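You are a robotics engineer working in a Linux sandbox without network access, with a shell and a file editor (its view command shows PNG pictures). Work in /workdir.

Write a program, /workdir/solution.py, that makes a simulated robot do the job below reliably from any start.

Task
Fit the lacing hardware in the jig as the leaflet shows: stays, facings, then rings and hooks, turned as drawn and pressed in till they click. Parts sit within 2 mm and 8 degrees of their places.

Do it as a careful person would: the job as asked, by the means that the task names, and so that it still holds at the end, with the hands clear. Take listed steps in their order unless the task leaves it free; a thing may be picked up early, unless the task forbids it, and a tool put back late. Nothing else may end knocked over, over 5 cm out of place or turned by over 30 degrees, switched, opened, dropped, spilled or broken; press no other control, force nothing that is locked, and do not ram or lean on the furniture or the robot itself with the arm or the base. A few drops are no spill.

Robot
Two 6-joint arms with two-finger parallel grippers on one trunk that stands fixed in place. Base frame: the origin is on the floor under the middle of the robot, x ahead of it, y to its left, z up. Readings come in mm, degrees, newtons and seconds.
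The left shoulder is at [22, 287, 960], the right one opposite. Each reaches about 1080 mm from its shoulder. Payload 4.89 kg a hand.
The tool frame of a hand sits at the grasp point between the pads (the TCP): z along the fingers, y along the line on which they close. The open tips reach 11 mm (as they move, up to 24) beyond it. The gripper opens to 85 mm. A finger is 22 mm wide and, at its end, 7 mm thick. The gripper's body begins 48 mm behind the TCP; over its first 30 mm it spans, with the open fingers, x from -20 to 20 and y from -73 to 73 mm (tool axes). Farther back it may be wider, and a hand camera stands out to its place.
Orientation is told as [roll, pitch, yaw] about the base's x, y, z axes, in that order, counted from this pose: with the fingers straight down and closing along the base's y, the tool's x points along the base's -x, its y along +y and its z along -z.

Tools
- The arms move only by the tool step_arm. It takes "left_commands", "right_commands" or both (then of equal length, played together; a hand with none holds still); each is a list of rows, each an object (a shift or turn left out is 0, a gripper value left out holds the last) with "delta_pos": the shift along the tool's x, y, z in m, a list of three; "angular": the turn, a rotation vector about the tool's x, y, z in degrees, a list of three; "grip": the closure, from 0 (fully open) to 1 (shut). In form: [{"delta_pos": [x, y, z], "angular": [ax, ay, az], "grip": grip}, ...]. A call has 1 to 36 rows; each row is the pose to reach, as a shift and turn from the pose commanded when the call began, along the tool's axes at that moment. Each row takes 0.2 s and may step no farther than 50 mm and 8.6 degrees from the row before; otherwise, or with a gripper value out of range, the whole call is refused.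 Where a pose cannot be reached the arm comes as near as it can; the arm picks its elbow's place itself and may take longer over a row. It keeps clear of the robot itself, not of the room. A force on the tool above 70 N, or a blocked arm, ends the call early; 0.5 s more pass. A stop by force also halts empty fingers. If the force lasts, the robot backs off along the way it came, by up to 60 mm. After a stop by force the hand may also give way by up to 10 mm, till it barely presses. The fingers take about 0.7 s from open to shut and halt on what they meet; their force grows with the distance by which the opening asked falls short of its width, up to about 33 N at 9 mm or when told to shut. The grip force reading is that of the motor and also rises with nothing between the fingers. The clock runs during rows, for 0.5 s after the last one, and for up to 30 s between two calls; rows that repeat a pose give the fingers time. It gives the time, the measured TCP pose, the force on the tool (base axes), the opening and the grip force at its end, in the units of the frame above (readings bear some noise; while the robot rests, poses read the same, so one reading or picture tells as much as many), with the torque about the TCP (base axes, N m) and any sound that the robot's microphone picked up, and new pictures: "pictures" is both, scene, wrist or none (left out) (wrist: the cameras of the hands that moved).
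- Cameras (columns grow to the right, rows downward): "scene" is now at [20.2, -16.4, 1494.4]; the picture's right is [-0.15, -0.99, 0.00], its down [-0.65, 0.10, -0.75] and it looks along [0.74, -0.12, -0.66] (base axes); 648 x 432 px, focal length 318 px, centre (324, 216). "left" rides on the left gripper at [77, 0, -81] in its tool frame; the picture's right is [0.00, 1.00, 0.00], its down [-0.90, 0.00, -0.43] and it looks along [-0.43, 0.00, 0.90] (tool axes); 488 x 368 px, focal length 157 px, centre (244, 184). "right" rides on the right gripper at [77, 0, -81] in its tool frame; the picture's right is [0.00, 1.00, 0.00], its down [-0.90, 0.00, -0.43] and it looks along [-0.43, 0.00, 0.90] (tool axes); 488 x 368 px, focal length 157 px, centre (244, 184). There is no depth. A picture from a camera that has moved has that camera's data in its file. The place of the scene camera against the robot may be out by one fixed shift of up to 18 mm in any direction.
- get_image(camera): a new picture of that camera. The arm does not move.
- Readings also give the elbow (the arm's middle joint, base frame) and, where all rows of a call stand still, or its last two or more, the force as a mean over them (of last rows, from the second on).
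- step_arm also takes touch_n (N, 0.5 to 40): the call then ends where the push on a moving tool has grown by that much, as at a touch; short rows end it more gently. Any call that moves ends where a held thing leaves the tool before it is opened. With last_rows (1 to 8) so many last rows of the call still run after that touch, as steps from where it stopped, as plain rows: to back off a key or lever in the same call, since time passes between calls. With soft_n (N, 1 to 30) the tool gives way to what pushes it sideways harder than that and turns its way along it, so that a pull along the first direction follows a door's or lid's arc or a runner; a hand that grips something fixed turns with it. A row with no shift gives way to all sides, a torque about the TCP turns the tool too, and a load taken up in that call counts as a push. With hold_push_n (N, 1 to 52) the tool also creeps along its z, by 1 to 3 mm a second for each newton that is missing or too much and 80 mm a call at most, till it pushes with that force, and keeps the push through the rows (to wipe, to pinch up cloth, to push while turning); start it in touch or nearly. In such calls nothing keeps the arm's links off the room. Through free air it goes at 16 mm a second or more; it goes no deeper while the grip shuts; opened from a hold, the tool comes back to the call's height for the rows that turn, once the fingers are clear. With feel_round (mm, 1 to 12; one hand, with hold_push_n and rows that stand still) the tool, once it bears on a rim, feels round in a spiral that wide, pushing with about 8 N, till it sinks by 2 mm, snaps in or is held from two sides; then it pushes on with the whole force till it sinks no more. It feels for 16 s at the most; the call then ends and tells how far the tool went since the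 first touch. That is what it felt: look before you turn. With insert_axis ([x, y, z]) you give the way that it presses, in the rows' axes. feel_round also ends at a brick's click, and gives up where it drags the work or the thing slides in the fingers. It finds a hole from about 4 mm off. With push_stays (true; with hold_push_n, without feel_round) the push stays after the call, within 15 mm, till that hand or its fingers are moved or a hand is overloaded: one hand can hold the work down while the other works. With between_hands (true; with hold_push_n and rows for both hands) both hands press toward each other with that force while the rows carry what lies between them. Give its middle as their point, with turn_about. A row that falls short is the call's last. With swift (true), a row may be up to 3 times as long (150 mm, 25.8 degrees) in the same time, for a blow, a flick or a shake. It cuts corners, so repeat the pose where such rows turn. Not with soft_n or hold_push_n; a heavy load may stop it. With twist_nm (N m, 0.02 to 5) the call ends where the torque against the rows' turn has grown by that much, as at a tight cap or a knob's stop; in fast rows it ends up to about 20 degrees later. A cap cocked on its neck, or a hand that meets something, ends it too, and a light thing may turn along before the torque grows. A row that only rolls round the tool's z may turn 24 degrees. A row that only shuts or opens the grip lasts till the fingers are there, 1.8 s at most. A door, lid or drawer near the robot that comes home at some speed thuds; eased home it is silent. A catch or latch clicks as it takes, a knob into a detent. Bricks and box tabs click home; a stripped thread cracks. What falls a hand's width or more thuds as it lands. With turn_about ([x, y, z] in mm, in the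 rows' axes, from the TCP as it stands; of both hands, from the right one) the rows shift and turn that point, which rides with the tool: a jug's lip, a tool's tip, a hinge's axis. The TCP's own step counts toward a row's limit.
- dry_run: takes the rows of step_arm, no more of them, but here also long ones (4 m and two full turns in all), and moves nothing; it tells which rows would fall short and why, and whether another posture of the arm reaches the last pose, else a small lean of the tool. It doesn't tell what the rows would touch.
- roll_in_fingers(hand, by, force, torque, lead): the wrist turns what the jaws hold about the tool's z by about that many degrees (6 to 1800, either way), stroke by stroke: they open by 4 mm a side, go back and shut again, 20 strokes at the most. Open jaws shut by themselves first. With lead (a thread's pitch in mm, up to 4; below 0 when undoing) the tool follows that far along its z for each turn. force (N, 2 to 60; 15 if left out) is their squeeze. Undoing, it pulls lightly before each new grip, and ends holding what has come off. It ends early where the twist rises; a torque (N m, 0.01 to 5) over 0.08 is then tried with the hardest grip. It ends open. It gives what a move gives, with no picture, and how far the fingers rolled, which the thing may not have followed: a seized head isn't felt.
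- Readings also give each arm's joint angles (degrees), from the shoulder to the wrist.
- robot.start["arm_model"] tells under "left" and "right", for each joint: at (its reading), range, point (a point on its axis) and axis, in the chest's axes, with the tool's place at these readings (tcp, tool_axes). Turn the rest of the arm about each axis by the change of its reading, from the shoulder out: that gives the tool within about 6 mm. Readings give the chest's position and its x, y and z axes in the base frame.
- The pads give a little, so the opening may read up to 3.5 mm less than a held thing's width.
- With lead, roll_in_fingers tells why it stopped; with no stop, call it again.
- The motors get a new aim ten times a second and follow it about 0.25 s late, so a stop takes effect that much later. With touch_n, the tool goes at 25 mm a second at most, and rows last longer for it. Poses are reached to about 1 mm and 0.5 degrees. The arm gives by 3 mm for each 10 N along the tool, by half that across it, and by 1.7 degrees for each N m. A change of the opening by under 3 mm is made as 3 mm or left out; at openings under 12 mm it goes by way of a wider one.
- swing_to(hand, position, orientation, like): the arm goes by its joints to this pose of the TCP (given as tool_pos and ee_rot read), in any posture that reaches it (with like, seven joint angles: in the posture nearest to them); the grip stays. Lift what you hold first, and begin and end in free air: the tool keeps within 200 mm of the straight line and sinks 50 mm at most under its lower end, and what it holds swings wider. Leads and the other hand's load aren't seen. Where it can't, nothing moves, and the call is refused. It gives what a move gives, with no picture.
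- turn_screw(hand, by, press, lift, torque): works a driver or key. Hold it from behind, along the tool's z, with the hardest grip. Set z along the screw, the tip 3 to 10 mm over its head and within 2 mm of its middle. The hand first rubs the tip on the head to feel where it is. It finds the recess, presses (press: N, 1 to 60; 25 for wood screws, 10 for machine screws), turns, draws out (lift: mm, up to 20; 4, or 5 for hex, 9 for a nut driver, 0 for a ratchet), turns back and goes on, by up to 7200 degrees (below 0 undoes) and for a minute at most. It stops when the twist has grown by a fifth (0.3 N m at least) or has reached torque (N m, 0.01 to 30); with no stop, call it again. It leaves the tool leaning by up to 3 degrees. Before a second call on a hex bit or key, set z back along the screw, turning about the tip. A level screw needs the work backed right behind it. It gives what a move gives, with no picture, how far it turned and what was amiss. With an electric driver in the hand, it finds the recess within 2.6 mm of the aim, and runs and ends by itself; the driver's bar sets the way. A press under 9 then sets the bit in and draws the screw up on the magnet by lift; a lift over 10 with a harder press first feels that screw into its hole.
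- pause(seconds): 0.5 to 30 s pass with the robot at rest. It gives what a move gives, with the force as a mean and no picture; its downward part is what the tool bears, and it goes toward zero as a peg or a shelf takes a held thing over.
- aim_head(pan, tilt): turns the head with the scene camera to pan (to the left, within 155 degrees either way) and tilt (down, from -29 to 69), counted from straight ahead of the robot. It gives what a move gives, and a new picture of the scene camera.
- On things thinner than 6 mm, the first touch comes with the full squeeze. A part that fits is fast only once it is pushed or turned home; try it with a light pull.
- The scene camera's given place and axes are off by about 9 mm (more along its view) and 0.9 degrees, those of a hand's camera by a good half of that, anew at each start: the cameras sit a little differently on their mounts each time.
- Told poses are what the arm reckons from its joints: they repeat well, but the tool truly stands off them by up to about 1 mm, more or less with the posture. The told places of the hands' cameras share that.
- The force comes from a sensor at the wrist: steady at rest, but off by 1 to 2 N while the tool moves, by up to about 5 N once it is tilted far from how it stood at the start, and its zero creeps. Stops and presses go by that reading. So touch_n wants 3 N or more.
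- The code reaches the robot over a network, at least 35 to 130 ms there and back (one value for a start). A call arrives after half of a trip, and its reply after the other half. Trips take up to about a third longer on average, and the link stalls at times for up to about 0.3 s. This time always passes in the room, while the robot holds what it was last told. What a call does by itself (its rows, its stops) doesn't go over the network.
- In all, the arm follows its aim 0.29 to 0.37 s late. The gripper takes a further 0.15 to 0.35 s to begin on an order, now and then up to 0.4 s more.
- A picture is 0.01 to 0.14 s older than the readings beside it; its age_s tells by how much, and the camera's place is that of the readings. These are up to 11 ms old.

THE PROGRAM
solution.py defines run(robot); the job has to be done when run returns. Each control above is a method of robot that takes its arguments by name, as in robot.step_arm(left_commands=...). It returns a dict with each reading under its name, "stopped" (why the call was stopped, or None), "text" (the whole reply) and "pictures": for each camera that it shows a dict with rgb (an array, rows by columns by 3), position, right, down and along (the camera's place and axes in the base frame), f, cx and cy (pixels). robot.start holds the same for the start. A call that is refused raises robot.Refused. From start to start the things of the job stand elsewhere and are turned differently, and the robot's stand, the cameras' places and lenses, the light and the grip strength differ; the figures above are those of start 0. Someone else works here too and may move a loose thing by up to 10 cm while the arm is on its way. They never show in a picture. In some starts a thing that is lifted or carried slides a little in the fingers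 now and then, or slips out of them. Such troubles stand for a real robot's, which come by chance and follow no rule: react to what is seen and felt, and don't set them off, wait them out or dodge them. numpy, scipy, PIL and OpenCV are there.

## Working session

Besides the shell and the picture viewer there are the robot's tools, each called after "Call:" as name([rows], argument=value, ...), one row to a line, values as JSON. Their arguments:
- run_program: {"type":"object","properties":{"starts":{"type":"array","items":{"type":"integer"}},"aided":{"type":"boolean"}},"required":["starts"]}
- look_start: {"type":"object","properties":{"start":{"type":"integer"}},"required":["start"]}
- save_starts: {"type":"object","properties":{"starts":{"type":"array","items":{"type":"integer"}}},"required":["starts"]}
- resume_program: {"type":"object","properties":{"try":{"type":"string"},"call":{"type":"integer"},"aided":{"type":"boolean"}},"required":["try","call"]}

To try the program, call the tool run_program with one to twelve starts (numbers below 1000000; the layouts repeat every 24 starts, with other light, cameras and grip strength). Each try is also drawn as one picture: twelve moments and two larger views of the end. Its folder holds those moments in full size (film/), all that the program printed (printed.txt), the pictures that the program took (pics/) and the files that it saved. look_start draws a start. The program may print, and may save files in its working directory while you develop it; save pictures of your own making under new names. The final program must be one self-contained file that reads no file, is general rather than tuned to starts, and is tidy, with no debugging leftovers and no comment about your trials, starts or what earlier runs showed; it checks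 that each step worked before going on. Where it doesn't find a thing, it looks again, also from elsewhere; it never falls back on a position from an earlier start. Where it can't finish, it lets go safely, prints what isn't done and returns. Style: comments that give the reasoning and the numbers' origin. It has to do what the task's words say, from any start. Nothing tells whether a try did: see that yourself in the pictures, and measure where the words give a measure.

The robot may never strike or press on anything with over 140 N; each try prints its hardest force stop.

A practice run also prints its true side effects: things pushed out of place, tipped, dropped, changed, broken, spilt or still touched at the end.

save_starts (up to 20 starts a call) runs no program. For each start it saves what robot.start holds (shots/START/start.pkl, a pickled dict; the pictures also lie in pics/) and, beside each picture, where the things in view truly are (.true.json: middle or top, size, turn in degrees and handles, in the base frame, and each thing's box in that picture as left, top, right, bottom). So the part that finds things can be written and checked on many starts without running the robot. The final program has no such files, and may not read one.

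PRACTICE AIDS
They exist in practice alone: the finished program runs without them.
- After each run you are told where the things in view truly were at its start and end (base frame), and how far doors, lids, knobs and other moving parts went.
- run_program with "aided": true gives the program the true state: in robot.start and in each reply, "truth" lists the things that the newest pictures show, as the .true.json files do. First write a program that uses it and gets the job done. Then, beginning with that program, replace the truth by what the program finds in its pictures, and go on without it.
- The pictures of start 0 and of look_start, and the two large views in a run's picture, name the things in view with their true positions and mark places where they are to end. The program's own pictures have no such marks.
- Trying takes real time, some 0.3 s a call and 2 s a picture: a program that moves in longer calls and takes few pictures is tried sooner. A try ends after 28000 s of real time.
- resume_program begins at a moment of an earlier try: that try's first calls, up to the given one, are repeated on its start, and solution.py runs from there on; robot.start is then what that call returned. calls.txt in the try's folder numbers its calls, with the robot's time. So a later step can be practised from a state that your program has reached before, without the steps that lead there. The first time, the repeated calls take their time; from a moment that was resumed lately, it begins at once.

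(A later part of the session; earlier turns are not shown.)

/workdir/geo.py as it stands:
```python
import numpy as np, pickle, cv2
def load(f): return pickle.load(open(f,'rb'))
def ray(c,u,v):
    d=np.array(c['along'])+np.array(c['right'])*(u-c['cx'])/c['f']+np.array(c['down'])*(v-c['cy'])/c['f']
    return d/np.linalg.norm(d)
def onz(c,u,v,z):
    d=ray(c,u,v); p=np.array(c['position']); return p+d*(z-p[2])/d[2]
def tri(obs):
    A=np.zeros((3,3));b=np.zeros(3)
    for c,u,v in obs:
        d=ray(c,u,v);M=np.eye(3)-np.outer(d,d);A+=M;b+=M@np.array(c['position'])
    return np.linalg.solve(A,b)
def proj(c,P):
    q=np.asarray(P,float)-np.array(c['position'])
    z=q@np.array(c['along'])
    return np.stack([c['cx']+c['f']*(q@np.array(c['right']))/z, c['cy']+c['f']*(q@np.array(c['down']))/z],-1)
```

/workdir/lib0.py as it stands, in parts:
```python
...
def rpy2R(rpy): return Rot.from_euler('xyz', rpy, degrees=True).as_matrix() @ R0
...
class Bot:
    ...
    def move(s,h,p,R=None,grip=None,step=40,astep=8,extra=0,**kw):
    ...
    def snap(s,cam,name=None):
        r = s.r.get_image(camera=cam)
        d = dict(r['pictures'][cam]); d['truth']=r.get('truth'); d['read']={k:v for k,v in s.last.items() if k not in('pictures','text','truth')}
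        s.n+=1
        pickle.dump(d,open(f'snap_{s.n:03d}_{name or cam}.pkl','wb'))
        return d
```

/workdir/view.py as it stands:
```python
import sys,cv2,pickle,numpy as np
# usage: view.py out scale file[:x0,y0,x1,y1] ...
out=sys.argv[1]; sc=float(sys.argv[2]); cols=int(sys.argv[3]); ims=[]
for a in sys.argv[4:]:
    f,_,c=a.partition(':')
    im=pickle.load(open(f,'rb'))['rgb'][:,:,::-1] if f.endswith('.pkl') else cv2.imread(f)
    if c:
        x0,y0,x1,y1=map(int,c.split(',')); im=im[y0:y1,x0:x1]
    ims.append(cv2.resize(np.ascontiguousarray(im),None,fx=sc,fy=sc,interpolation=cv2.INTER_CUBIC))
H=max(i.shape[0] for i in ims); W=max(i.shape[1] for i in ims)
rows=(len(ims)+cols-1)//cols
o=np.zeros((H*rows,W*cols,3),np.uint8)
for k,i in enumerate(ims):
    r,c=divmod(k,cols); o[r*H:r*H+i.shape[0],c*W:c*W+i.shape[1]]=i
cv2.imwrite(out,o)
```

View /workdir/tmp/a.png

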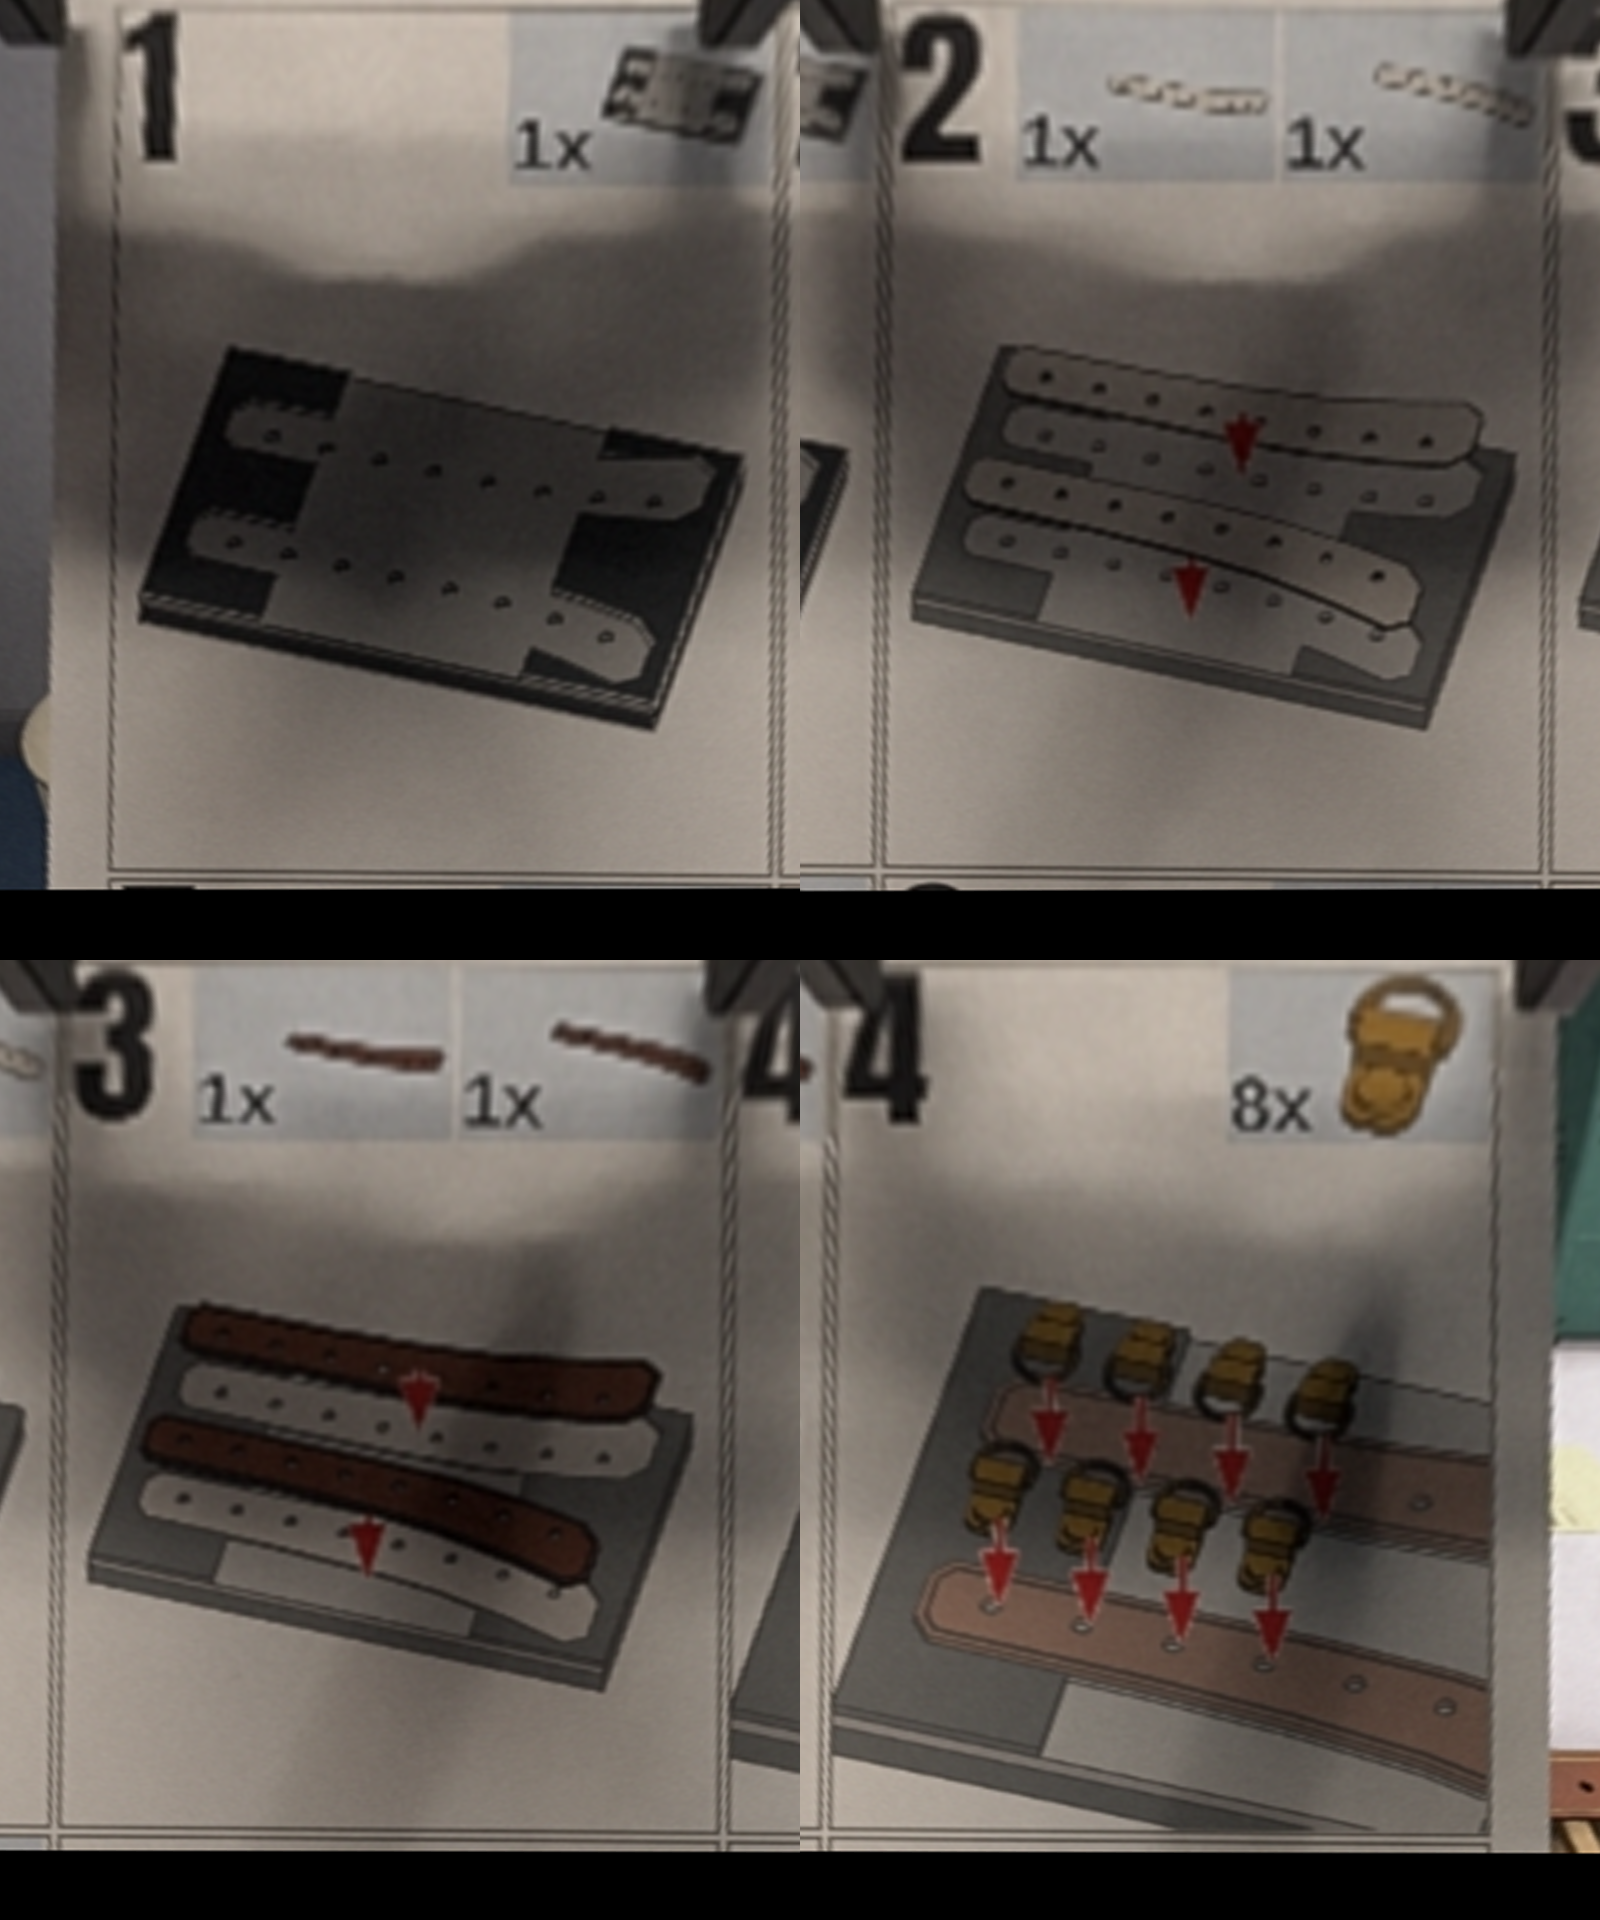

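View /workdir/tmp/b.png

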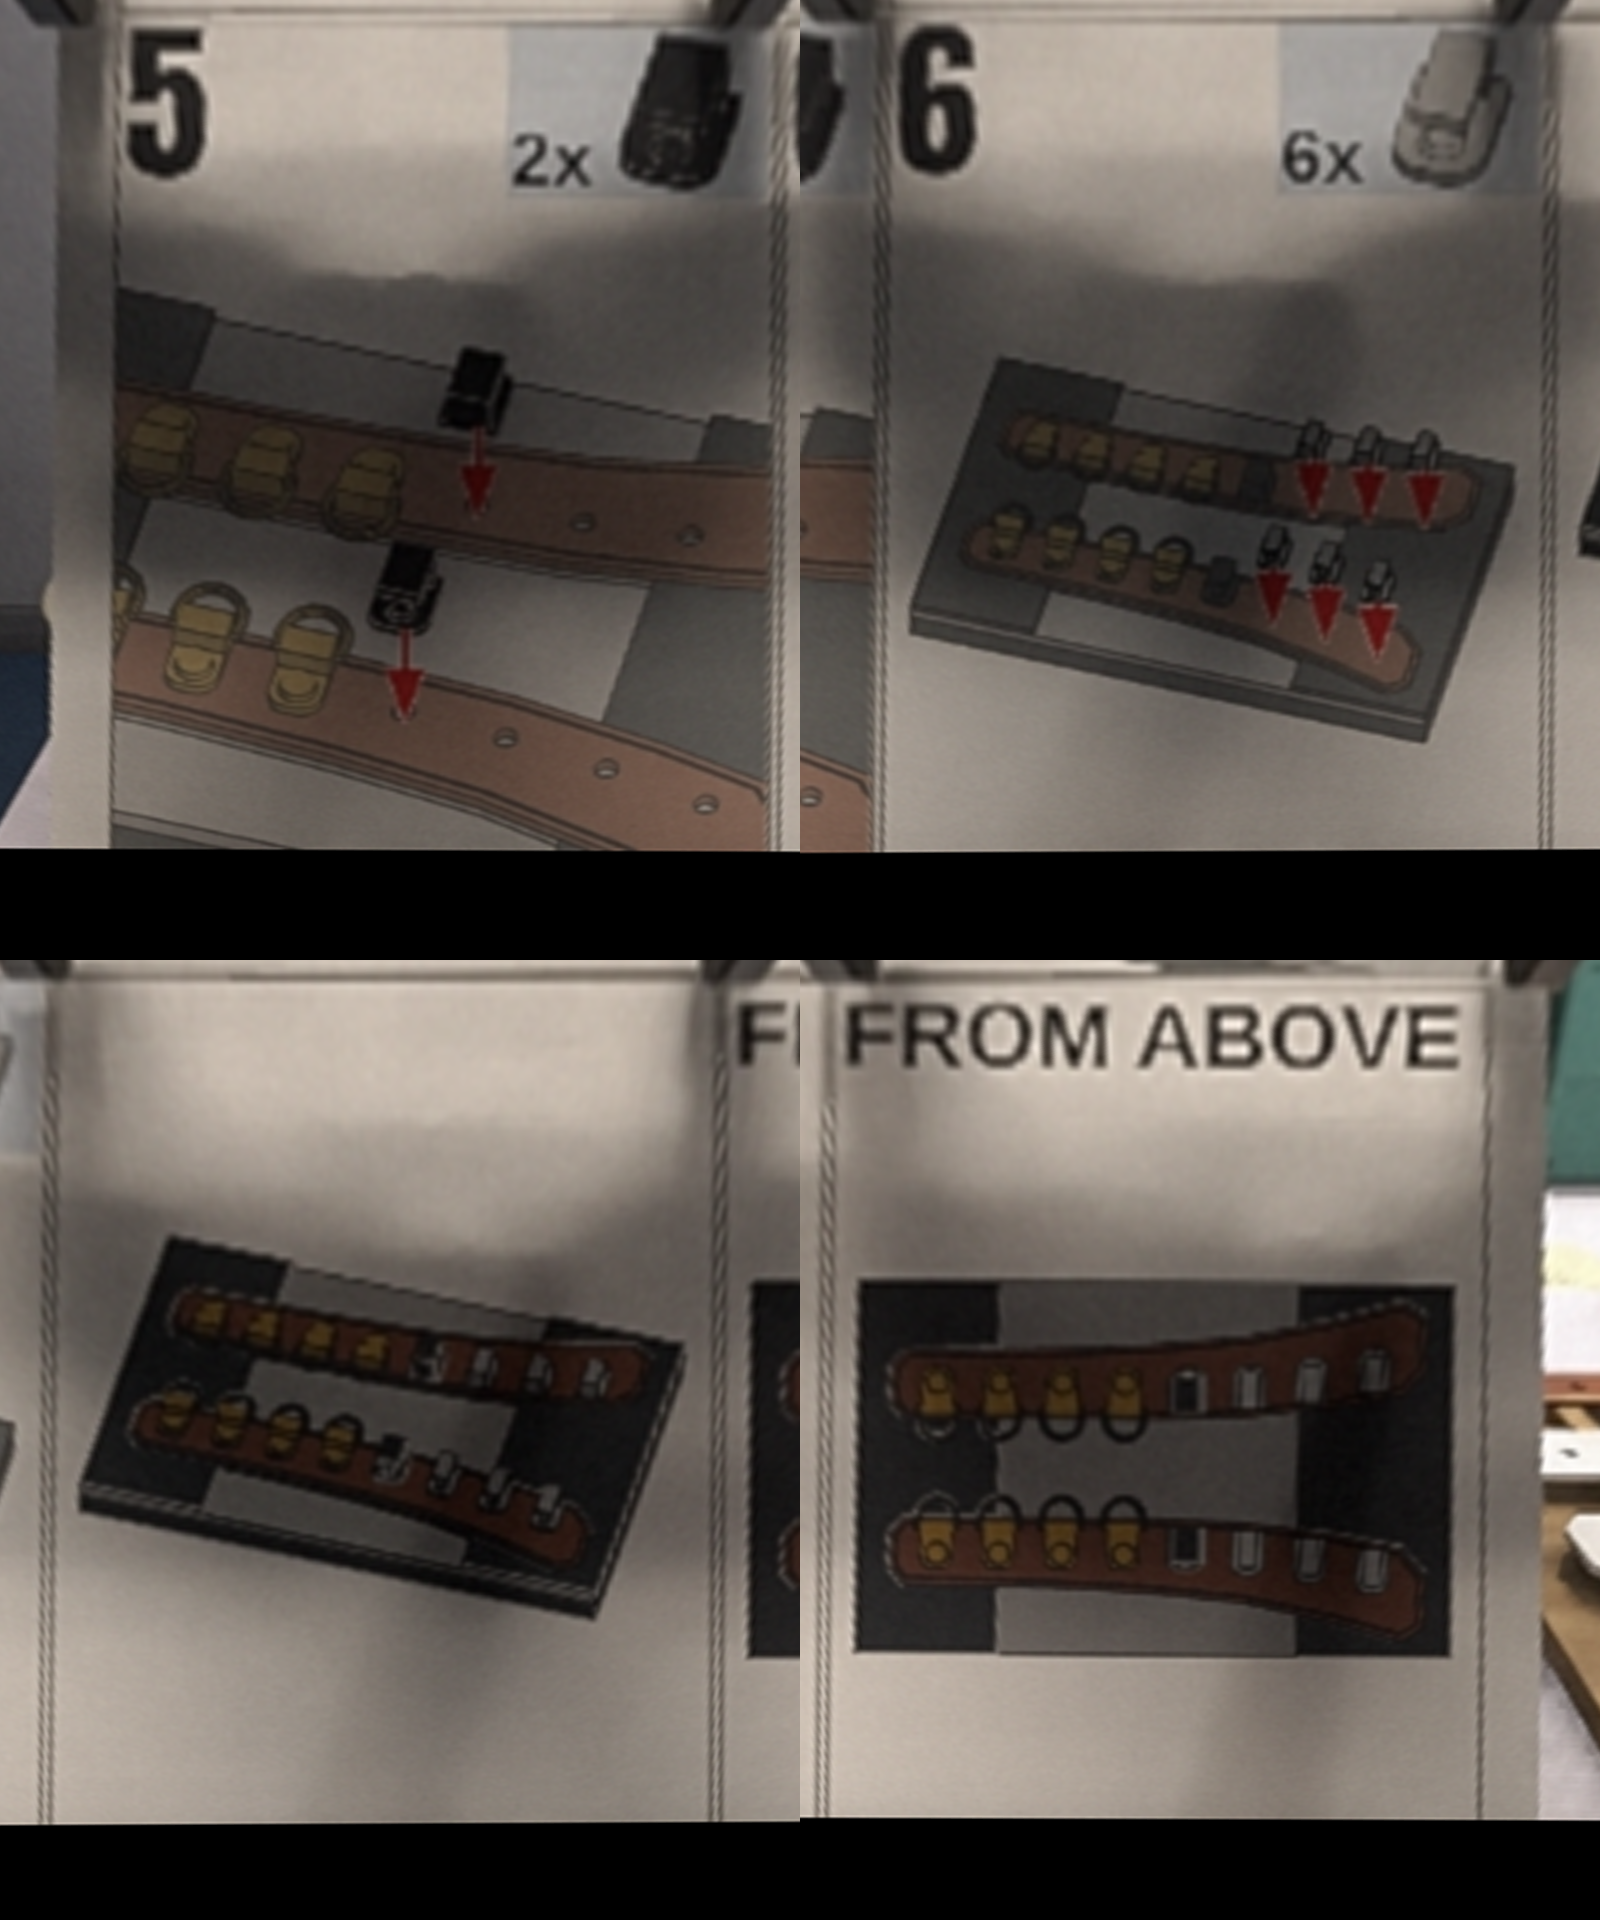

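```bash
cd /workdir; python3 view.py tmp/a.png 4 4 $(for f in runs/004_start0/snap_0*right.pkl; do echo $f:184,60,304,180; done); python3 view.py tmp/b.png 2 2 runs/004_start0/snap_009* runs/004_start0/snap_011* runs/004_start0/snap_014* runs/004_start0/snap_016*; python3 -c "
from geo import *
import glob
seen={}
for f in sorted(glob.glob('runs/00[34]_start0/snap_*.pkl')):
    c=load(f)
    t=c['truth']
    for x in t:
        k=(x['name'],tuple(x['centre']))
        if k not in seen: seen[k]=x
for k in sorted(seen): print({a:b for a,b in seen[k].items() if a!='box'})
print(t)
"
```

```text
{'name': 'black locking hook', 'centre': [688.0, -255.0, 775.0], 'size': [14.0, 17.0, 21.0], 'yaw': 26.0, 'tilt': 102, 'foot_top_z': [766.0, 784.0]}
{'name': 'black locking hook', 'centre': [802.0, -420.0, 775.0], 'size': [14.0, 17.0, 21.0], 'yaw': 178.0, 'tilt': 102, 'foot_top_z': [766.0, 784.0]}
{'name': 'boot tongue', 'centre': [873.0, -705.0, 869.0], 'handles': [[864.0, -706.0, 910.0]], 'moves': 'turns', 'axis': [0.03, 1.0, 0.0], 'pivot': [911.0, -706.0, 822.0], 'now': -0.0, 'shut_open': [0.0, 75.0]}
{'name': 'boot tongue', 'centre': [964.0, -133.0, 868.0], 'handles': [[961.0, -121.0, 906.0]], 'moves': 'turns', 'axis': [1.0, 0.07, 0.0], 'pivot': [970.0, -169.0, 823.0], 'now': -0.0, 'shut_open': [0.0, 75.0]}
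{'name': 'boot upper', 'centre': [871.0, -704.0, 827.0], 'size': [295.0, 119.0, 134.0], 'yaw': -2.0, 'tilt': 0, 'foot_top_z': [760.0, 894.0]}
{'name': 'boot upper', 'centre': [969.0, -131.0, 827.0], 'size': [295.0, 120.0, 134.0], 'yaw': -86.0, 'tilt': 0, 'foot_top_z': [760.0, 894.0]}
{'name': 'brass lace ring', 'centre': [621.0, -444.0, 765.0], 'size': [19.0, 30.0, 17.0], 'yaw': 170.0, 'tilt': 60, 'foot_top_z': [752.0, 778.0]}
{'name': 'brass lace ring', 'centre': [634.0, -164.0, 768.0], 'size': [19.0, 30.0, 17.0], 'yaw': -49.0, 'tilt': 7, 'foot_top_z': [757.0, 778.0]}
{'name': 'brass lace ring', 'centre': [695.0, -455.0, 768.0], 'size': [19.0, 30.0, 17.0], 'yaw': -80.0, 'tilt': 180, 'foot_top_z': [760.0, 777.0]}
{'name': 'brass lace ring', 'centre': [712.0, -321.0, 778.0], 'size': [19.0, 30.0, 17.0], 'yaw': -90.0, 'tilt': 0, 'foot_top_z': [770.0, 787.0]}
{'name': 'brass lace ring', 'centre': [764.0, -425.0, 768.0], 'size': [19.0, 30.0, 17.0], 'yaw': -25.0, 'tilt': 7, 'foot_top_z': [758.0, 778.0]}
{'name': 'brass lace ring', 'centre': [834.0, -171.0, 768.0], 'size': [19.0, 30.0, 17.0], 'yaw': 78.0, 'tilt': 7, 'foot_top_z': [758.0, 778.0]}
{'name': 'brass lace ring', 'centre': [840.0, -394.0, 767.0], 'size': [19.0, 30.0, 17.0], 'yaw': 97.0, 'tilt': 12, 'foot_top_z': [755.0, 779.0]}
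{'name': 'brass lace ring', 'centre': [845.0, -272.0, 765.0], 'size': [19.0, 30.0, 17.0], 'yaw': 27.0, 'tilt': 60, 'foot_top_z': [752.0, 778.0]}
{'name': 'detector switch', 'centre': [967.0, 200.0, 796.0], 'handles': [[966.0, 200.0, 796.0]], 'moves': 'slides', 'axis': [0.0, -1.0, 0.0], 'now': 0.0, 'shut_open': [0.0, 16.0]}
{'name': 'hardware kit board', 'centre': [732.0, -95.0, 769.0], 'size': [660.0, 200.0, 19.0], 'yaw': -90.0, 'tilt': 0, 'foot_top_z': [760.0, 779.0]}
{'name': 'leaflet', 'centre': [730.0, 470.0, 893.0], 'size': [420.0, 193.0, 265.0], 'yaw': -90.0, 'tilt': 0, 'foot_top_z': [760.0, 1025.0]}
{'name': 'leather facing', 'centre': [649.0, 121.0, 777.0], 'size': [206.0, 47.0, 3.0], 'yaw': -90.0, 'tilt': 0, 'foot_top_z': [776.0, 779.0]}
{'name': 'leather facing', 'centre': [815.0, 121.0, 777.0], 'size': [206.0, 47.0, 3.0], 'yaw': 90.0, 'tilt': 0, 'foot_top_z': [776.0, 779.0]}
{'name': 'nail brush', 'centre': [905.0, 350.0, 777.0], 'size': [95.0, 36.0, 34.0], 'yaw': -66.0, 'tilt': 0, 'foot_top_z': [760.0, 794.0]}
{'name': 'needle detector', 'centre': [1100.0, 350.0, 792.0], 'size': [420.0, 250.0, 64.0], 'yaw': -90.0, 'tilt': 0, 'foot_top_z': [760.0, 823.0]}
{'name': 'pen', 'centre': [910.0, 90.0, 765.0], 'size': [142.0, 12.0, 10.0], 'yaw': -10.0, 'tilt': 0, 'foot_top_z': [760.0, 770.0]}
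{'name': 'setting jig', 'centre': [732.0, -120.0, 778.0], 'size': [230.0, 144.0, 20.0], 'yaw': -90.0, 'tilt': 0, 'foot_top_z': [768.0, 788.0]}
{'name': 'silver speed hook', 'centre': [625.0, -322.0, 767.0], 'size': [12.0, 17.0, 19.0], 'yaw': 174.0, 'tilt': 52, 'foot_top_z': [756.0, 777.0]}
{'name': 'silver speed hook', 'centre': [626.0, -364.0, 767.0], 'size': [12.0, 17.0, 19.0], 'yaw': 152.0, 'tilt': 113, 'foot_top_z': [758.0, 776.0]}
{'name': 'silver speed hook', 'centre': [632.0, -55.0, 774.0], 'size': [12.0, 17.0, 19.0], 'yaw': 96.0, 'tilt': 108, 'foot_top_z': [766.0, 783.0]}
{'name': 'silver speed hook', 'centre': [751.0, -393.0, 779.0], 'size': [12.0, 17.0, 19.0], 'yaw': -90.0, 'tilt': 0, 'foot_top_z': [770.0, 789.0]}
{'name': 'silver speed hook', 'centre': [827.0, -95.0, 774.0], 'size': [12.0, 17.0, 19.0], 'yaw': -95.0, 'tilt': 108, 'foot_top_z': [766.0, 783.0]}
{'name': 'silver speed hook', 'centre': [848.0, -335.0, 769.0], 'size': [12.0, 17.0, 19.0], 'yaw': -47.0, 'tilt': 112, 'foot_top_z': [757.0, 780.0]}
{'name': 'sticker backing card', 'centre': [915.0, 210.0, 761.0], 'size': [100.0, 50.0, 1.0], 'yaw': -90.0, 'tilt': 0, 'foot_top_z': [760.0, 761.0]}
{'name': 'white backing stay', 'centre': [698.0, 121.0, 777.0], 'size': [206.0, 47.0, 2.0], 'yaw': -90.0, 'tilt': 0, 'foot_top_z': [776.0, 778.0]}
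{'name': 'white backing stay', 'centre': [766.0, 121.0, 777.0], 'size': [206.0, 47.0, 2.0], 'yaw': 90.0, 'tilt': 0, 'foot_top_z': [776.0, 778.0]}
[{'name': 'white backing stay', 'centre': [698.0, 121.0, 777.0], 'size': [206.0, 47.0, 2.0], 'yaw': -90.0, 'tilt': 0, 'foot_top_z': [776.0, 778.0]}, {'name': 'leather facing', 'centre': [649.0, 121.0, 777.0], 'size': [206.0, 47.0, 3.0], 'yaw': -90.0, 'tilt': 0, 'foot_top_z': [776.0, 779.0]}, {'name': 'white backing stay', 'centre': [766.0, 121.0, 777.0], 'size': [206.0, 47.0, 2.0], 'yaw': 90.0, 'tilt': 0, 'foot_top_z': [776.0, 778.0]}, {'name': 'leather facing', 'centre': [815.0, 121.0, 777.0], 'size': [206.0, 47.0, 3.0], 'yaw': 90.0, 'tilt': 0, 'foot_top_z': [776.0, 779.0]}, {'name': 'brass lace ring', 'centre': [634.0, -164.0, 768.0], 'size': [19.0, 30.0, 17.0], 'yaw': -49.0, 'tilt': 7, 'foot_top_z': [757.0, 778.0]}, {'name': 'brass lace ring', 'centre': [621.0, -444.0, 765.0], 'size': [19.0, 30.0, 17.0], 'yaw': 170.0, 'tilt': 60, 'foot_top_z': [752.0, 778.0]}, {'name': 'silver speed hook', 'centre': [827.0, -95.0, 774.0], 'size': [12.0, 17.0, 19.0], 'yaw': -95.0, 'tilt': 108, 'foot_top_z': [766.0, 783.0]}, {'name': 'silver speed hook', 'centre': [848.0, -335.0, 769.0], 'size': [12.0, 17.0, 19.0], 'yaw': -47.0, 'tilt': 112, 'foot_top_z': [757.0, 780.0]}, {'name': 'silver speed hook', 'centre': [632.0, -55.0, 774.0], 'size': [12.0, 17.0, 19.0], 'yaw': 96.0, 'tilt': 108, 'foot_top_z': [766.0, 783.0]}, {'name': 'setting jig', 'centre': [732.0, -120.0, 778.0], 'size': [230.0, 144.0, 20.0], 'yaw': -90.0, 'tilt': 0, 'foot_top_z': [768.0, 788.0]}, {'name': 'hardware kit board', 'centre': [732.0, -95.0, 769.0], 'size': [660.0, 200.0, 19.0], 'yaw': -90.0, 'tilt': 0, 'foot_top_z': [760.0, 779.0]}, {'name': 'pen', 'centre': [910.0, 90.0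, 765.0], 'size': [142.0, 12.0, 10.0], 'yaw': -10.0, 'tilt': 0, 'foot_top_z': [760.0, 770.0]}, {'name': 'boot upper', 'centre': [969.0, -131.0, 827.0], 'size': [295.0, 120.0, 134.0], 'yaw': -86.0, 'tilt': 0, 'foot_top_z': [760.0, 894.0]}, {'name': 'boot tongue', 'centre': [964.0, -133.0, 868.0], 'handles': [[961.0, -121.0, 906.0]], 'moves': 'turns', 'axis': [1.0, 0.07, 0.0], 'pivot': [970.0, -169.0, 823.0], 'now': -0.0, 'shut_open': [0.0, 75.0]}, {'name': 'sticker backing card', 'centre': [915.0, 210.0, 761.0], 'size': [100.0, 50.0, 1.0], 'yaw': -90.0, 'tilt': 0, 'foot_top_z': [760.0, 761.0]}, {'name': 'leaflet', 'centre': [730.0, 470.0, 893.0], 'size': [420.0, 193.0, 265.0], 'yaw': -90.0, 'tilt': 0, 'foot_top_z': [760.0, 1025.0]}]
```

View /workdir/tmp/a.png

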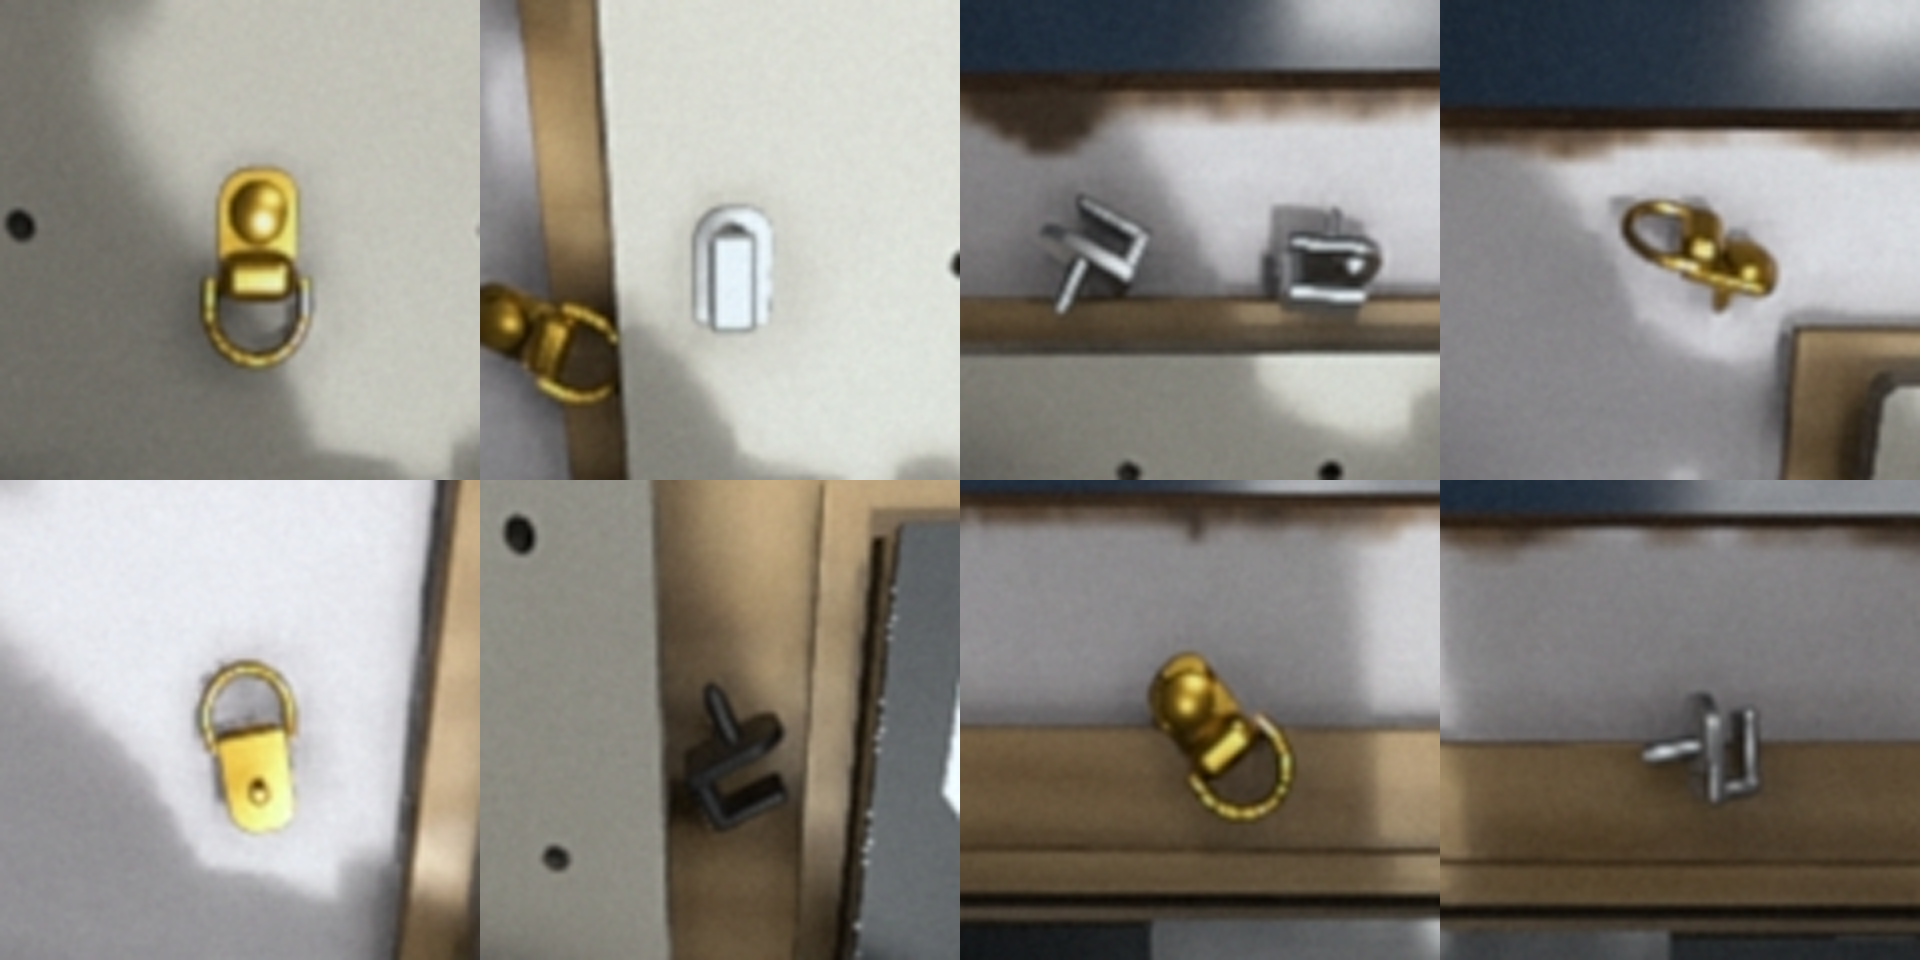

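Call:
save_starts(starts=[24,25,48])

```text
shots/24: start.pkl, pics/000_scene.true.json, pics/000_right.true.json, pics/000_left.true.json
shots/25: start.pkl, pics/000_scene.true.json, pics/000_right.true.json, pics/000_left.true.json
shots/48: start.pkl, pics/000_scene.true.json, pics/000_right.true.json, pics/000_left.true.json
```

```bash
cd /workdir; which gcc g++ cc clang; pip list 2>/dev/null; lscpu | grep -E "Model name|Flags" | cut -c1-600; df -h /workdir | tail -1; python3 - <<'EOF'
import json,pickle
for i in list(range(12))+[24,25,48]:
    seen={}
    for c in ('scene','left','right'):
        for t in json.load(open(f'shots/{i}/pics/000_{c}.true.json'))['things']:
            seen[(t['name'],tuple(t['centre']))]=t
    s=pickle.load(open(f'shots/{i}/start.pkl','rb'))
    st=[t for t in seen.values() if 'stay' in t['name'] or 'facing' in t['name']]
    print(i,s['pictures']['scene']['f'],s['pictures']['left']['f'],[(t['name'][0],t['centre'][:2],t['yaw']) for t in st])
    x0,y0=st[0]['centre'][0]+34,st[0]['centre'][1]-241
    print('     ',' '.join(f"{t['name'].split()[0][:2]}({t['centre'][0]-x0:.0f},{t['centre'][1]-y0:.0f},{t['centre'][2]:.0f}|{t['tilt']})" for t in seen.values() if 'ring' in t['name'] or 'hook' in t['name']))
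EOF
```

```text
/dev/vda        252G  1.4G   80G   2% /
0 318.0 157.1 [('w', [698.0, 121.0], -90.0), ('l', [649.0, 121.0], -90.0), ('w', [766.0, 121.0], 90.0), ('l', [815.0, 121.0], 90.0)]
      br(-98,-44,768|7) br(-111,-324,765|60) br(102,-51,768|7) br(-20,-201,778|0) br(-37,-335,768|180) br(108,-274,767|12) si(-106,-244,767|113) si(-107,-202,767|52) si(19,-273,779|0) si(116,-215,769|112) si(-100,65,774|108) bl(-44,-135,775|102)
1 263.3 157.1 [('w', [798.0, 271.0], -90.0), ('l', [749.0, 271.0], -90.0), ('w', [866.0, 271.0], 90.0), ('l', [915.0, 271.0], 90.0)]
      br(37,-144,778|9) br(-20,-298,776|3) br(-65,-273,778|0) br(-20,-165,778|0) br(-121,-16,765|60) br(118,-267,765|60) br(123,-221,765|60) si(-111,-99,766|108) si(-120,-285,768|90) si(88,-318,769|180) si(-97,-342,766|108) bl(-122,31,768|90)
2 298.2 157.1 [('w', [648.0, 321.0], -90.0), ('l', [599.0, 321.0], -90.0), ('w', [716.0, 321.0], 90.0), ('l', [765.0, 321.0], 90.0)]
      br(-121,-180,768|180) br(-61,-316,765|60) br(-65,-237,778|0) br(-65,-273,778|0) br(-20,-165,778|0) br(15,-323,765|60) br(-20,-237,778|0) br(-20,-273,778|0) si(18,-201,779|0) si(-112,-241,766|108) si(84,-137,774|95) bl(-105,-316,767|95)
3 244.6 157.1 [('w', [648.0, 171.0], -90.0), ('l', [599.0, 171.0], -90.0), ('w', [716.0, 171.0], 90.0), ('l', [765.0, 171.0], 90.0)]
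      br(-132,-251,766|90) br(-65,-237,778|0) br(-107,31,768|18) br(83,-325,769|157) br(-115,-56,765|50) br(-111,-187,765|60) si(-8,-135,774|92) si(23,-333,766|108) si(-58,-328,766|108) bl(18,-238,780|0) bl(63,-273,780|0)
4 267.8 157.1 [('w', [698.0, 221.0], -90.0), ('l', [649.0, 221.0], -90.0), ('w', [766.0, 221.0], 90.0), ('l', [815.0, 221.0], 90.0)]
      br(119,-258,768|180) br(-113,-39,765|60) br(-65,-273,778|0) br(-20,-165,778|0) br(-125,-197,765|60) br(87,-306,768|7) si(18,-165,779|0) si(-125,-272,766|108) si(-44,-310,768|118) si(-94,-135,774|108) bl(-128,7,767|102) bl(36,-317,768|90)
5 250.2 157.1 [('w', [698.0, 171.0], -90.0), ('l', [649.0, 171.0], -90.0), ('w', [766.0, 171.0], 90.0), ('l', [815.0, 171.0], 90.0)]
      br(-107,0,765|60) br(-114,-299,765|60) br(-124,-160,768|180) br(-65,-273,778|0) br(-112,-212,764|34) br(-71,-336,768|180) si(64,-165,779|0) bl(-110,-69,767|52) bl(12,-315,769|90)
6 278.7 157.1 [('w', [748.0, 321.0], -90.0), ('l', [699.0, 321.0], -90.0), ('w', [816.0, 321.0], 90.0), ('l', [865.0, 321.0], 90.0)]
      br(-65,-165,778|0) br(-107,-258,767|12) br(-111,14,765|45) br(-15,-324,764|34) br(106,-295,767|13) br(51,-319,769|105) br(-124,-115,765|60) br(-20,-273,778|0) si(-106,-193,770|178) si(-27,-201,779|0)
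7 270.4 157.1 [('w', [698.0, 221.0], -90.0), ('l', [649.0, 221.0], -90.0), ('w', [766.0, 221.0], 90.0), ('l', [815.0, 221.0], 90.0)]
      br(-120,-222,768|180) br(-108,-66,765|60) br(-65,-237,778|0) br(-65,-273,778|0) br(-20,-165,778|0) br(-20,-237,778|0) br(-20,-273,778|0) si(-110,-295,769|112) bl(-97,-11,775|102) bl(-42,-314,770|180)
8 286.2 157.1 [('w', [798.0, 321.0], -90.0), ('l', [749.0, 321.0], -90.0), ('w', [866.0, 321.0], 90.0), ('l', [915.0, 321.0], 90.0)]
      br(-61,-139,773|60) br(-65,-201,778|0) br(-113,-261,765|60) br(-73,-309,768|18) br(-115,-147,765|60) br(31,-307,768|8) br(-20,-237,778|0) si(-105,-218,767|117) si(-14,-363,766|108) si(18,-237,779|0)
9 334.2 157.1 [('w', [798.0, 121.0], -90.0), ('l', [749.0, 121.0], -90.0), ('w', [866.0, 121.0], 90.0), ('l', [915.0, 121.0], 90.0)]
      br(-91,-314,764|34) br(-65,-273,778|0) br(-119,-84,769|105) br(39,-140,773|60) br(-20,-237,778|0) br(45,-323,768|180) si(-113,-64,768|90) si(-114,-242,767|48) si(7,-322,767|48) si(-33,-321,767|48) bl(-122,-178,767|102)
10 313.3 157.1 [('w', [648.0, 171.0], -90.0), ('l', [599.0, 171.0], -90.0), ('w', [716.0, 171.0], 90.0), ('l', [765.0, 171.0], 90.0)]
      br(-100,36,768|7) br(-120,-212,765|60) br(-103,-326,765|60) br(-67,-277,778|0) br(129,-172,768|180) br(-20,-237,778|0) si(-110,-248,769|180) si(-46,-318,766|108) si(-100,-63,774|108) si(-109,-152,770|177) bl(18,-200,780|0)
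11 296.8 157.1 [('w', [698.0, 271.0], -90.0), ('l', [649.0, 271.0], -90.0), ('w', [766.0, 271.0], 90.0), ('l', [815.0, 271.0], 90.0)]
      br(-123,11,768|180) br(129,-301,768|180) br(-76,-327,768|180) br(-99,-49,768|7) br(-115,-129,765|60) br(-108,-202,767|12) si(-73,-133,775|85) si(63,-165,779|0) si(63,-201,779|0) bl(29,-334,767|102) bl(112,-243,768|90)
24 332.3 157.1 [('w', [698.0, 121.0], -90.0), ('l', [649.0, 121.0], -90.0), ('w', [766.0, 121.0], 90.0), ('l', [815.0, 121.0], 90.0)]
      br(-98,-44,768|7) br(32,-305,768|7) br(-111,-324,765|60) br(-20,-201,778|0) br(-37,-335,768|180) si(-106,-244,767|113) si(-107,-202,767|52) si(18,-273,779|0) si(-100,65,774|108) bl(70,-301,775|102) bl(-44,-136,775|102)
25 298.0 157.1 [('w', [798.0, 271.0], -90.0), ('l', [749.0, 271.0], -90.0), ('w', [866.0, 271.0], 90.0), ('l', [915.0, 271.0], 90.0)]
      br(-20,-298,776|3) br(-65,-273,778|0) br(-20,-165,778|0) br(-121,-16,765|60) si(-111,-99,766|108) si(-97,-342,766|108) bl(-122,31,768|90)
48 290.9 157.1 [('w', [698.0, 121.0], -90.0), ('l', [649.0, 121.0], -90.0), ('w', [766.0, 121.0], 90.0), ('l', [815.0, 121.0], 90.0)]
      br(-98,-44,768|7) br(32,-305,768|7) br(113,-152,765|60) br(-111,-324,765|60) br(-20,-201,778|0) br(-37,-335,768|180) si(-106,-244,767|113) si(-107,-202,767|52) si(95,25,774|108) si(19,-273,779|0) si(-100,65,774|108) bl(70,-300,775|102)which: no gcc in (/usr/local/sbin:/usr/local/bin:/usr/sbin:/usr/bin:/sbin:/bin)
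which: no g++ in (/usr/local/sbin:/usr/local/bin:/usr/sbin:/usr/bin:/sbin:/bin)
which: no cc in (/usr/local/sbin:/usr/local/bin:/usr/sbin:/usr/bin:/sbin:/bin)
which: no clang in (/usr/local/sbin:/usr/local/bin:/usr/sbin:/usr/bin:/sbin:/bin)
bash: lscpu: command not found
```

```bash
cd /workdir; cat lib0.py > solution.py; cat >> solution.py <<'EOF'
import time
def run(robot):
    b=Bot(robot); t0=time.time()
    b.move('left',[600,300,1000],rpy2R([0,0,0]),grip=0)
    for p,e in (([770,-350,860],[0,0,0]),([780,-300,830],[0,0,30]),([760,-380,830],[0,0,-40]),([732,-330,830],[0,0,-90]),([732,-160,830],[0,0,-90]),([732,-80,830],[0,10,-90]),([790,-60,830],[0,15,0]),([790,-170,830],[0,15,0]),([740,-120,830],[0,0,0]),([732,-170,830],[0,10,90]),([650,-120,830],[0,-25,0]),([650,-320,830],[0,-25,0])):
        b.move('right',p,rpy2R(e)); b.snap('right')
    print(time.time()-t0)
    b.move('right',[600,-350,950],rpy2R([0,0,0]))
    for p,e in (([780,121,850],[0,0,0]),([732,130,830],[0,10,90]),([732,70,830],[0,10,90]),([732,170,830],[0,10,-90]),([800,80,830],[0,15,0]),([740,150,830],[0,15,0]),([650,121,820],[0,-25,0]),([790,-120,830],[0,15,0])):
        b.move('left',p,rpy2R(e)); b.snap('left')
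    print(time.time()-t0)
    # the right gripper as the left camera sees it
    b.move('left',[600,100,950],rpy2R([0,0,0]))
    b.move('left',[600,-20,950],rpy2R([0,0,-90]))
    b.move('left',[600,-20,950],rpy2R([0,-64,-90]))
    b.move('right',[600,-150,880],rpy2R([0,0,0]),grip=0.7); b.snap('left')
    b.move('right',[600,-150,880],rpy2R([0,0,90]),grip=0.7); b.snap('left')
    b.move('right',[600,-150,920],rpy2R([0,0,90]),grip=1); b.snap('left')
    print(b.last['text'])
    print(time.time()-t0)
EOF
```

```text
(no output)
```

Call:
run_program(starts=[0])

```text
start 0: the program ran to its end; ended at 67 s after 51 calls; force stops 0; side effects: none; picture: runs/006_start0/film.png
truly, at the start (base frame, mm): white backing stay middle [698.0, 121.0, 777.0], turned -90.0 degrees; leather facing middle [649.0, 121.0, 777.0], turned -90.0 degrees; white backing stay middle [766.0, 121.0, 777.0], turned 90.0 degrees; leather facing middle [815.0, 121.0, 777.0], turned 90.0 degrees; brass lace ring middle [634.0, -164.0, 768.0], turned -49.0 degrees; brass lace ring middle [621.0, -444.0, 765.0], turned 170.0 degrees; brass lace ring middle [834.0, -171.0, 768.0], turned 78.0 degrees; brass lace ring middle [712.0, -321.0, 778.0], turned -90.0 degrees; brass lace ring middle [695.0, -455.0, 768.0], turned -80.0 degrees; brass lace ring middle [840.0, -394.0, 767.0], turned 97.0 degrees; silver speed hook middle [626.0, -364.0, 767.0], turned 152.0 degrees; silver speed hook middle [625.0, -322.0, 767.0], turned 174.0 degrees; silver speed hook middle [751.0, -393.0, 779.0], turned -90.0 degrees; silver speed hook middle [848.0, -335.0, 769.0], turned -47.0 degrees; silver speed hook middle [632.0, -55.0, 774.0], turned 96.0 degrees; black locking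 hook middle [688.0, -255.0, 775.0], turned 26.0 degrees
truly, at the end (base frame, mm): white backing stay middle [698.0, 121.0, 777.0], turned -90.0 degrees; leather facing middle [649.0, 121.0, 777.0], turned -90.0 degrees; white backing stay middle [766.0, 121.0, 777.0], turned 90.0 degrees; leather facing middle [815.0, 121.0, 777.0], turned 90.0 degrees; brass lace ring middle [634.0, -164.0, 768.0], turned -49.0 degrees; brass lace ring middle [845.0, -272.0, 765.0], turned 27.0 degrees; brass lace ring middle [621.0, -444.0, 765.0], turned 170.0 degrees; brass lace ring middle [834.0, -171.0, 768.0], turned 78.0 degrees; brass lace ring middle [712.0, -321.0, 778.0], turned -90.0 degrees; silver speed hook middle [625.0, -322.0, 767.0], turned 174.0 degrees; silver speed hook middle [827.0, -95.0, 774.0], turned -95.0 degrees; silver speed hook middle [848.0, -335.0, 769.0], turned -47.0 degrees; silver speed hook middle [632.0, -55.0, 774.0], turned 96.0 degrees; black locking hook middle [688.0, -255.0, 775.0], turned 26.0 degrees; setting jig middle [732.0, -120.0, 778.0], turned -90.0 degrees; hardware kit board middle [732.0, -95.0, 769.0], turned -90.0 degrees
truly, parts that move: detector switch slides from 0 (shut) to 16 (open) mm: 0 at the start, 0 to 0 on the way, 0 at the end
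39.66729235649109
76.00796818733215
time: 66.8
left_tool_pos: [600.1, -20.1, 949.8]
left_ee_rot: [-0.2, -63.8, -89.8]
left_force: [-1.1, 2.4, -1.2]
left_torque: [-0.3, -0.09, 0.18]
left_width: 85.0
left_grasp_force: 0.1
left_joint angles: [9.2, 31.0, 0.0, 108.4, 157.3, 27.7, -70.0]
left_elbow: [274.9, 378.1, 1324.1]
right_tool_pos: [599.5, -150.0, 919.8]
right_ee_rot: [-0.2, 0.3, 90.1]
right_force: [-0.1, -0.4, 0.3]
right_torque: [0.05, -0.03, 0.0]
right_width: 0.0
right_grasp_force: 26.4
right_joint angles: [13.9, 20.5, 0.0, 99.6, 120.2, 90.3, -76.2]
right_elbow: [203.0, -377.1, 1358.0]
right joints allow a turn about the tool's z of: [250.0, -100.0]
chest position: [-0.0, 0.1, 960.0]
chest axes: [[1.0, 0.0, 0.0], [0.0, 1.0, 0.0], [0.0, 0.0, 1.0]]
head pan, tilt: [-8.8, 41.1]
99.23695468902588
```

```bash
cd /workdir; python3 view.py tmp/a.png 1.3 3 runs/006_start0/snap_02[123]* runs/006_start0/snap_00[47]* runs/006_start0/snap_011* runs/006_start0/snap_01[479]*
```

```text
(no output)
```

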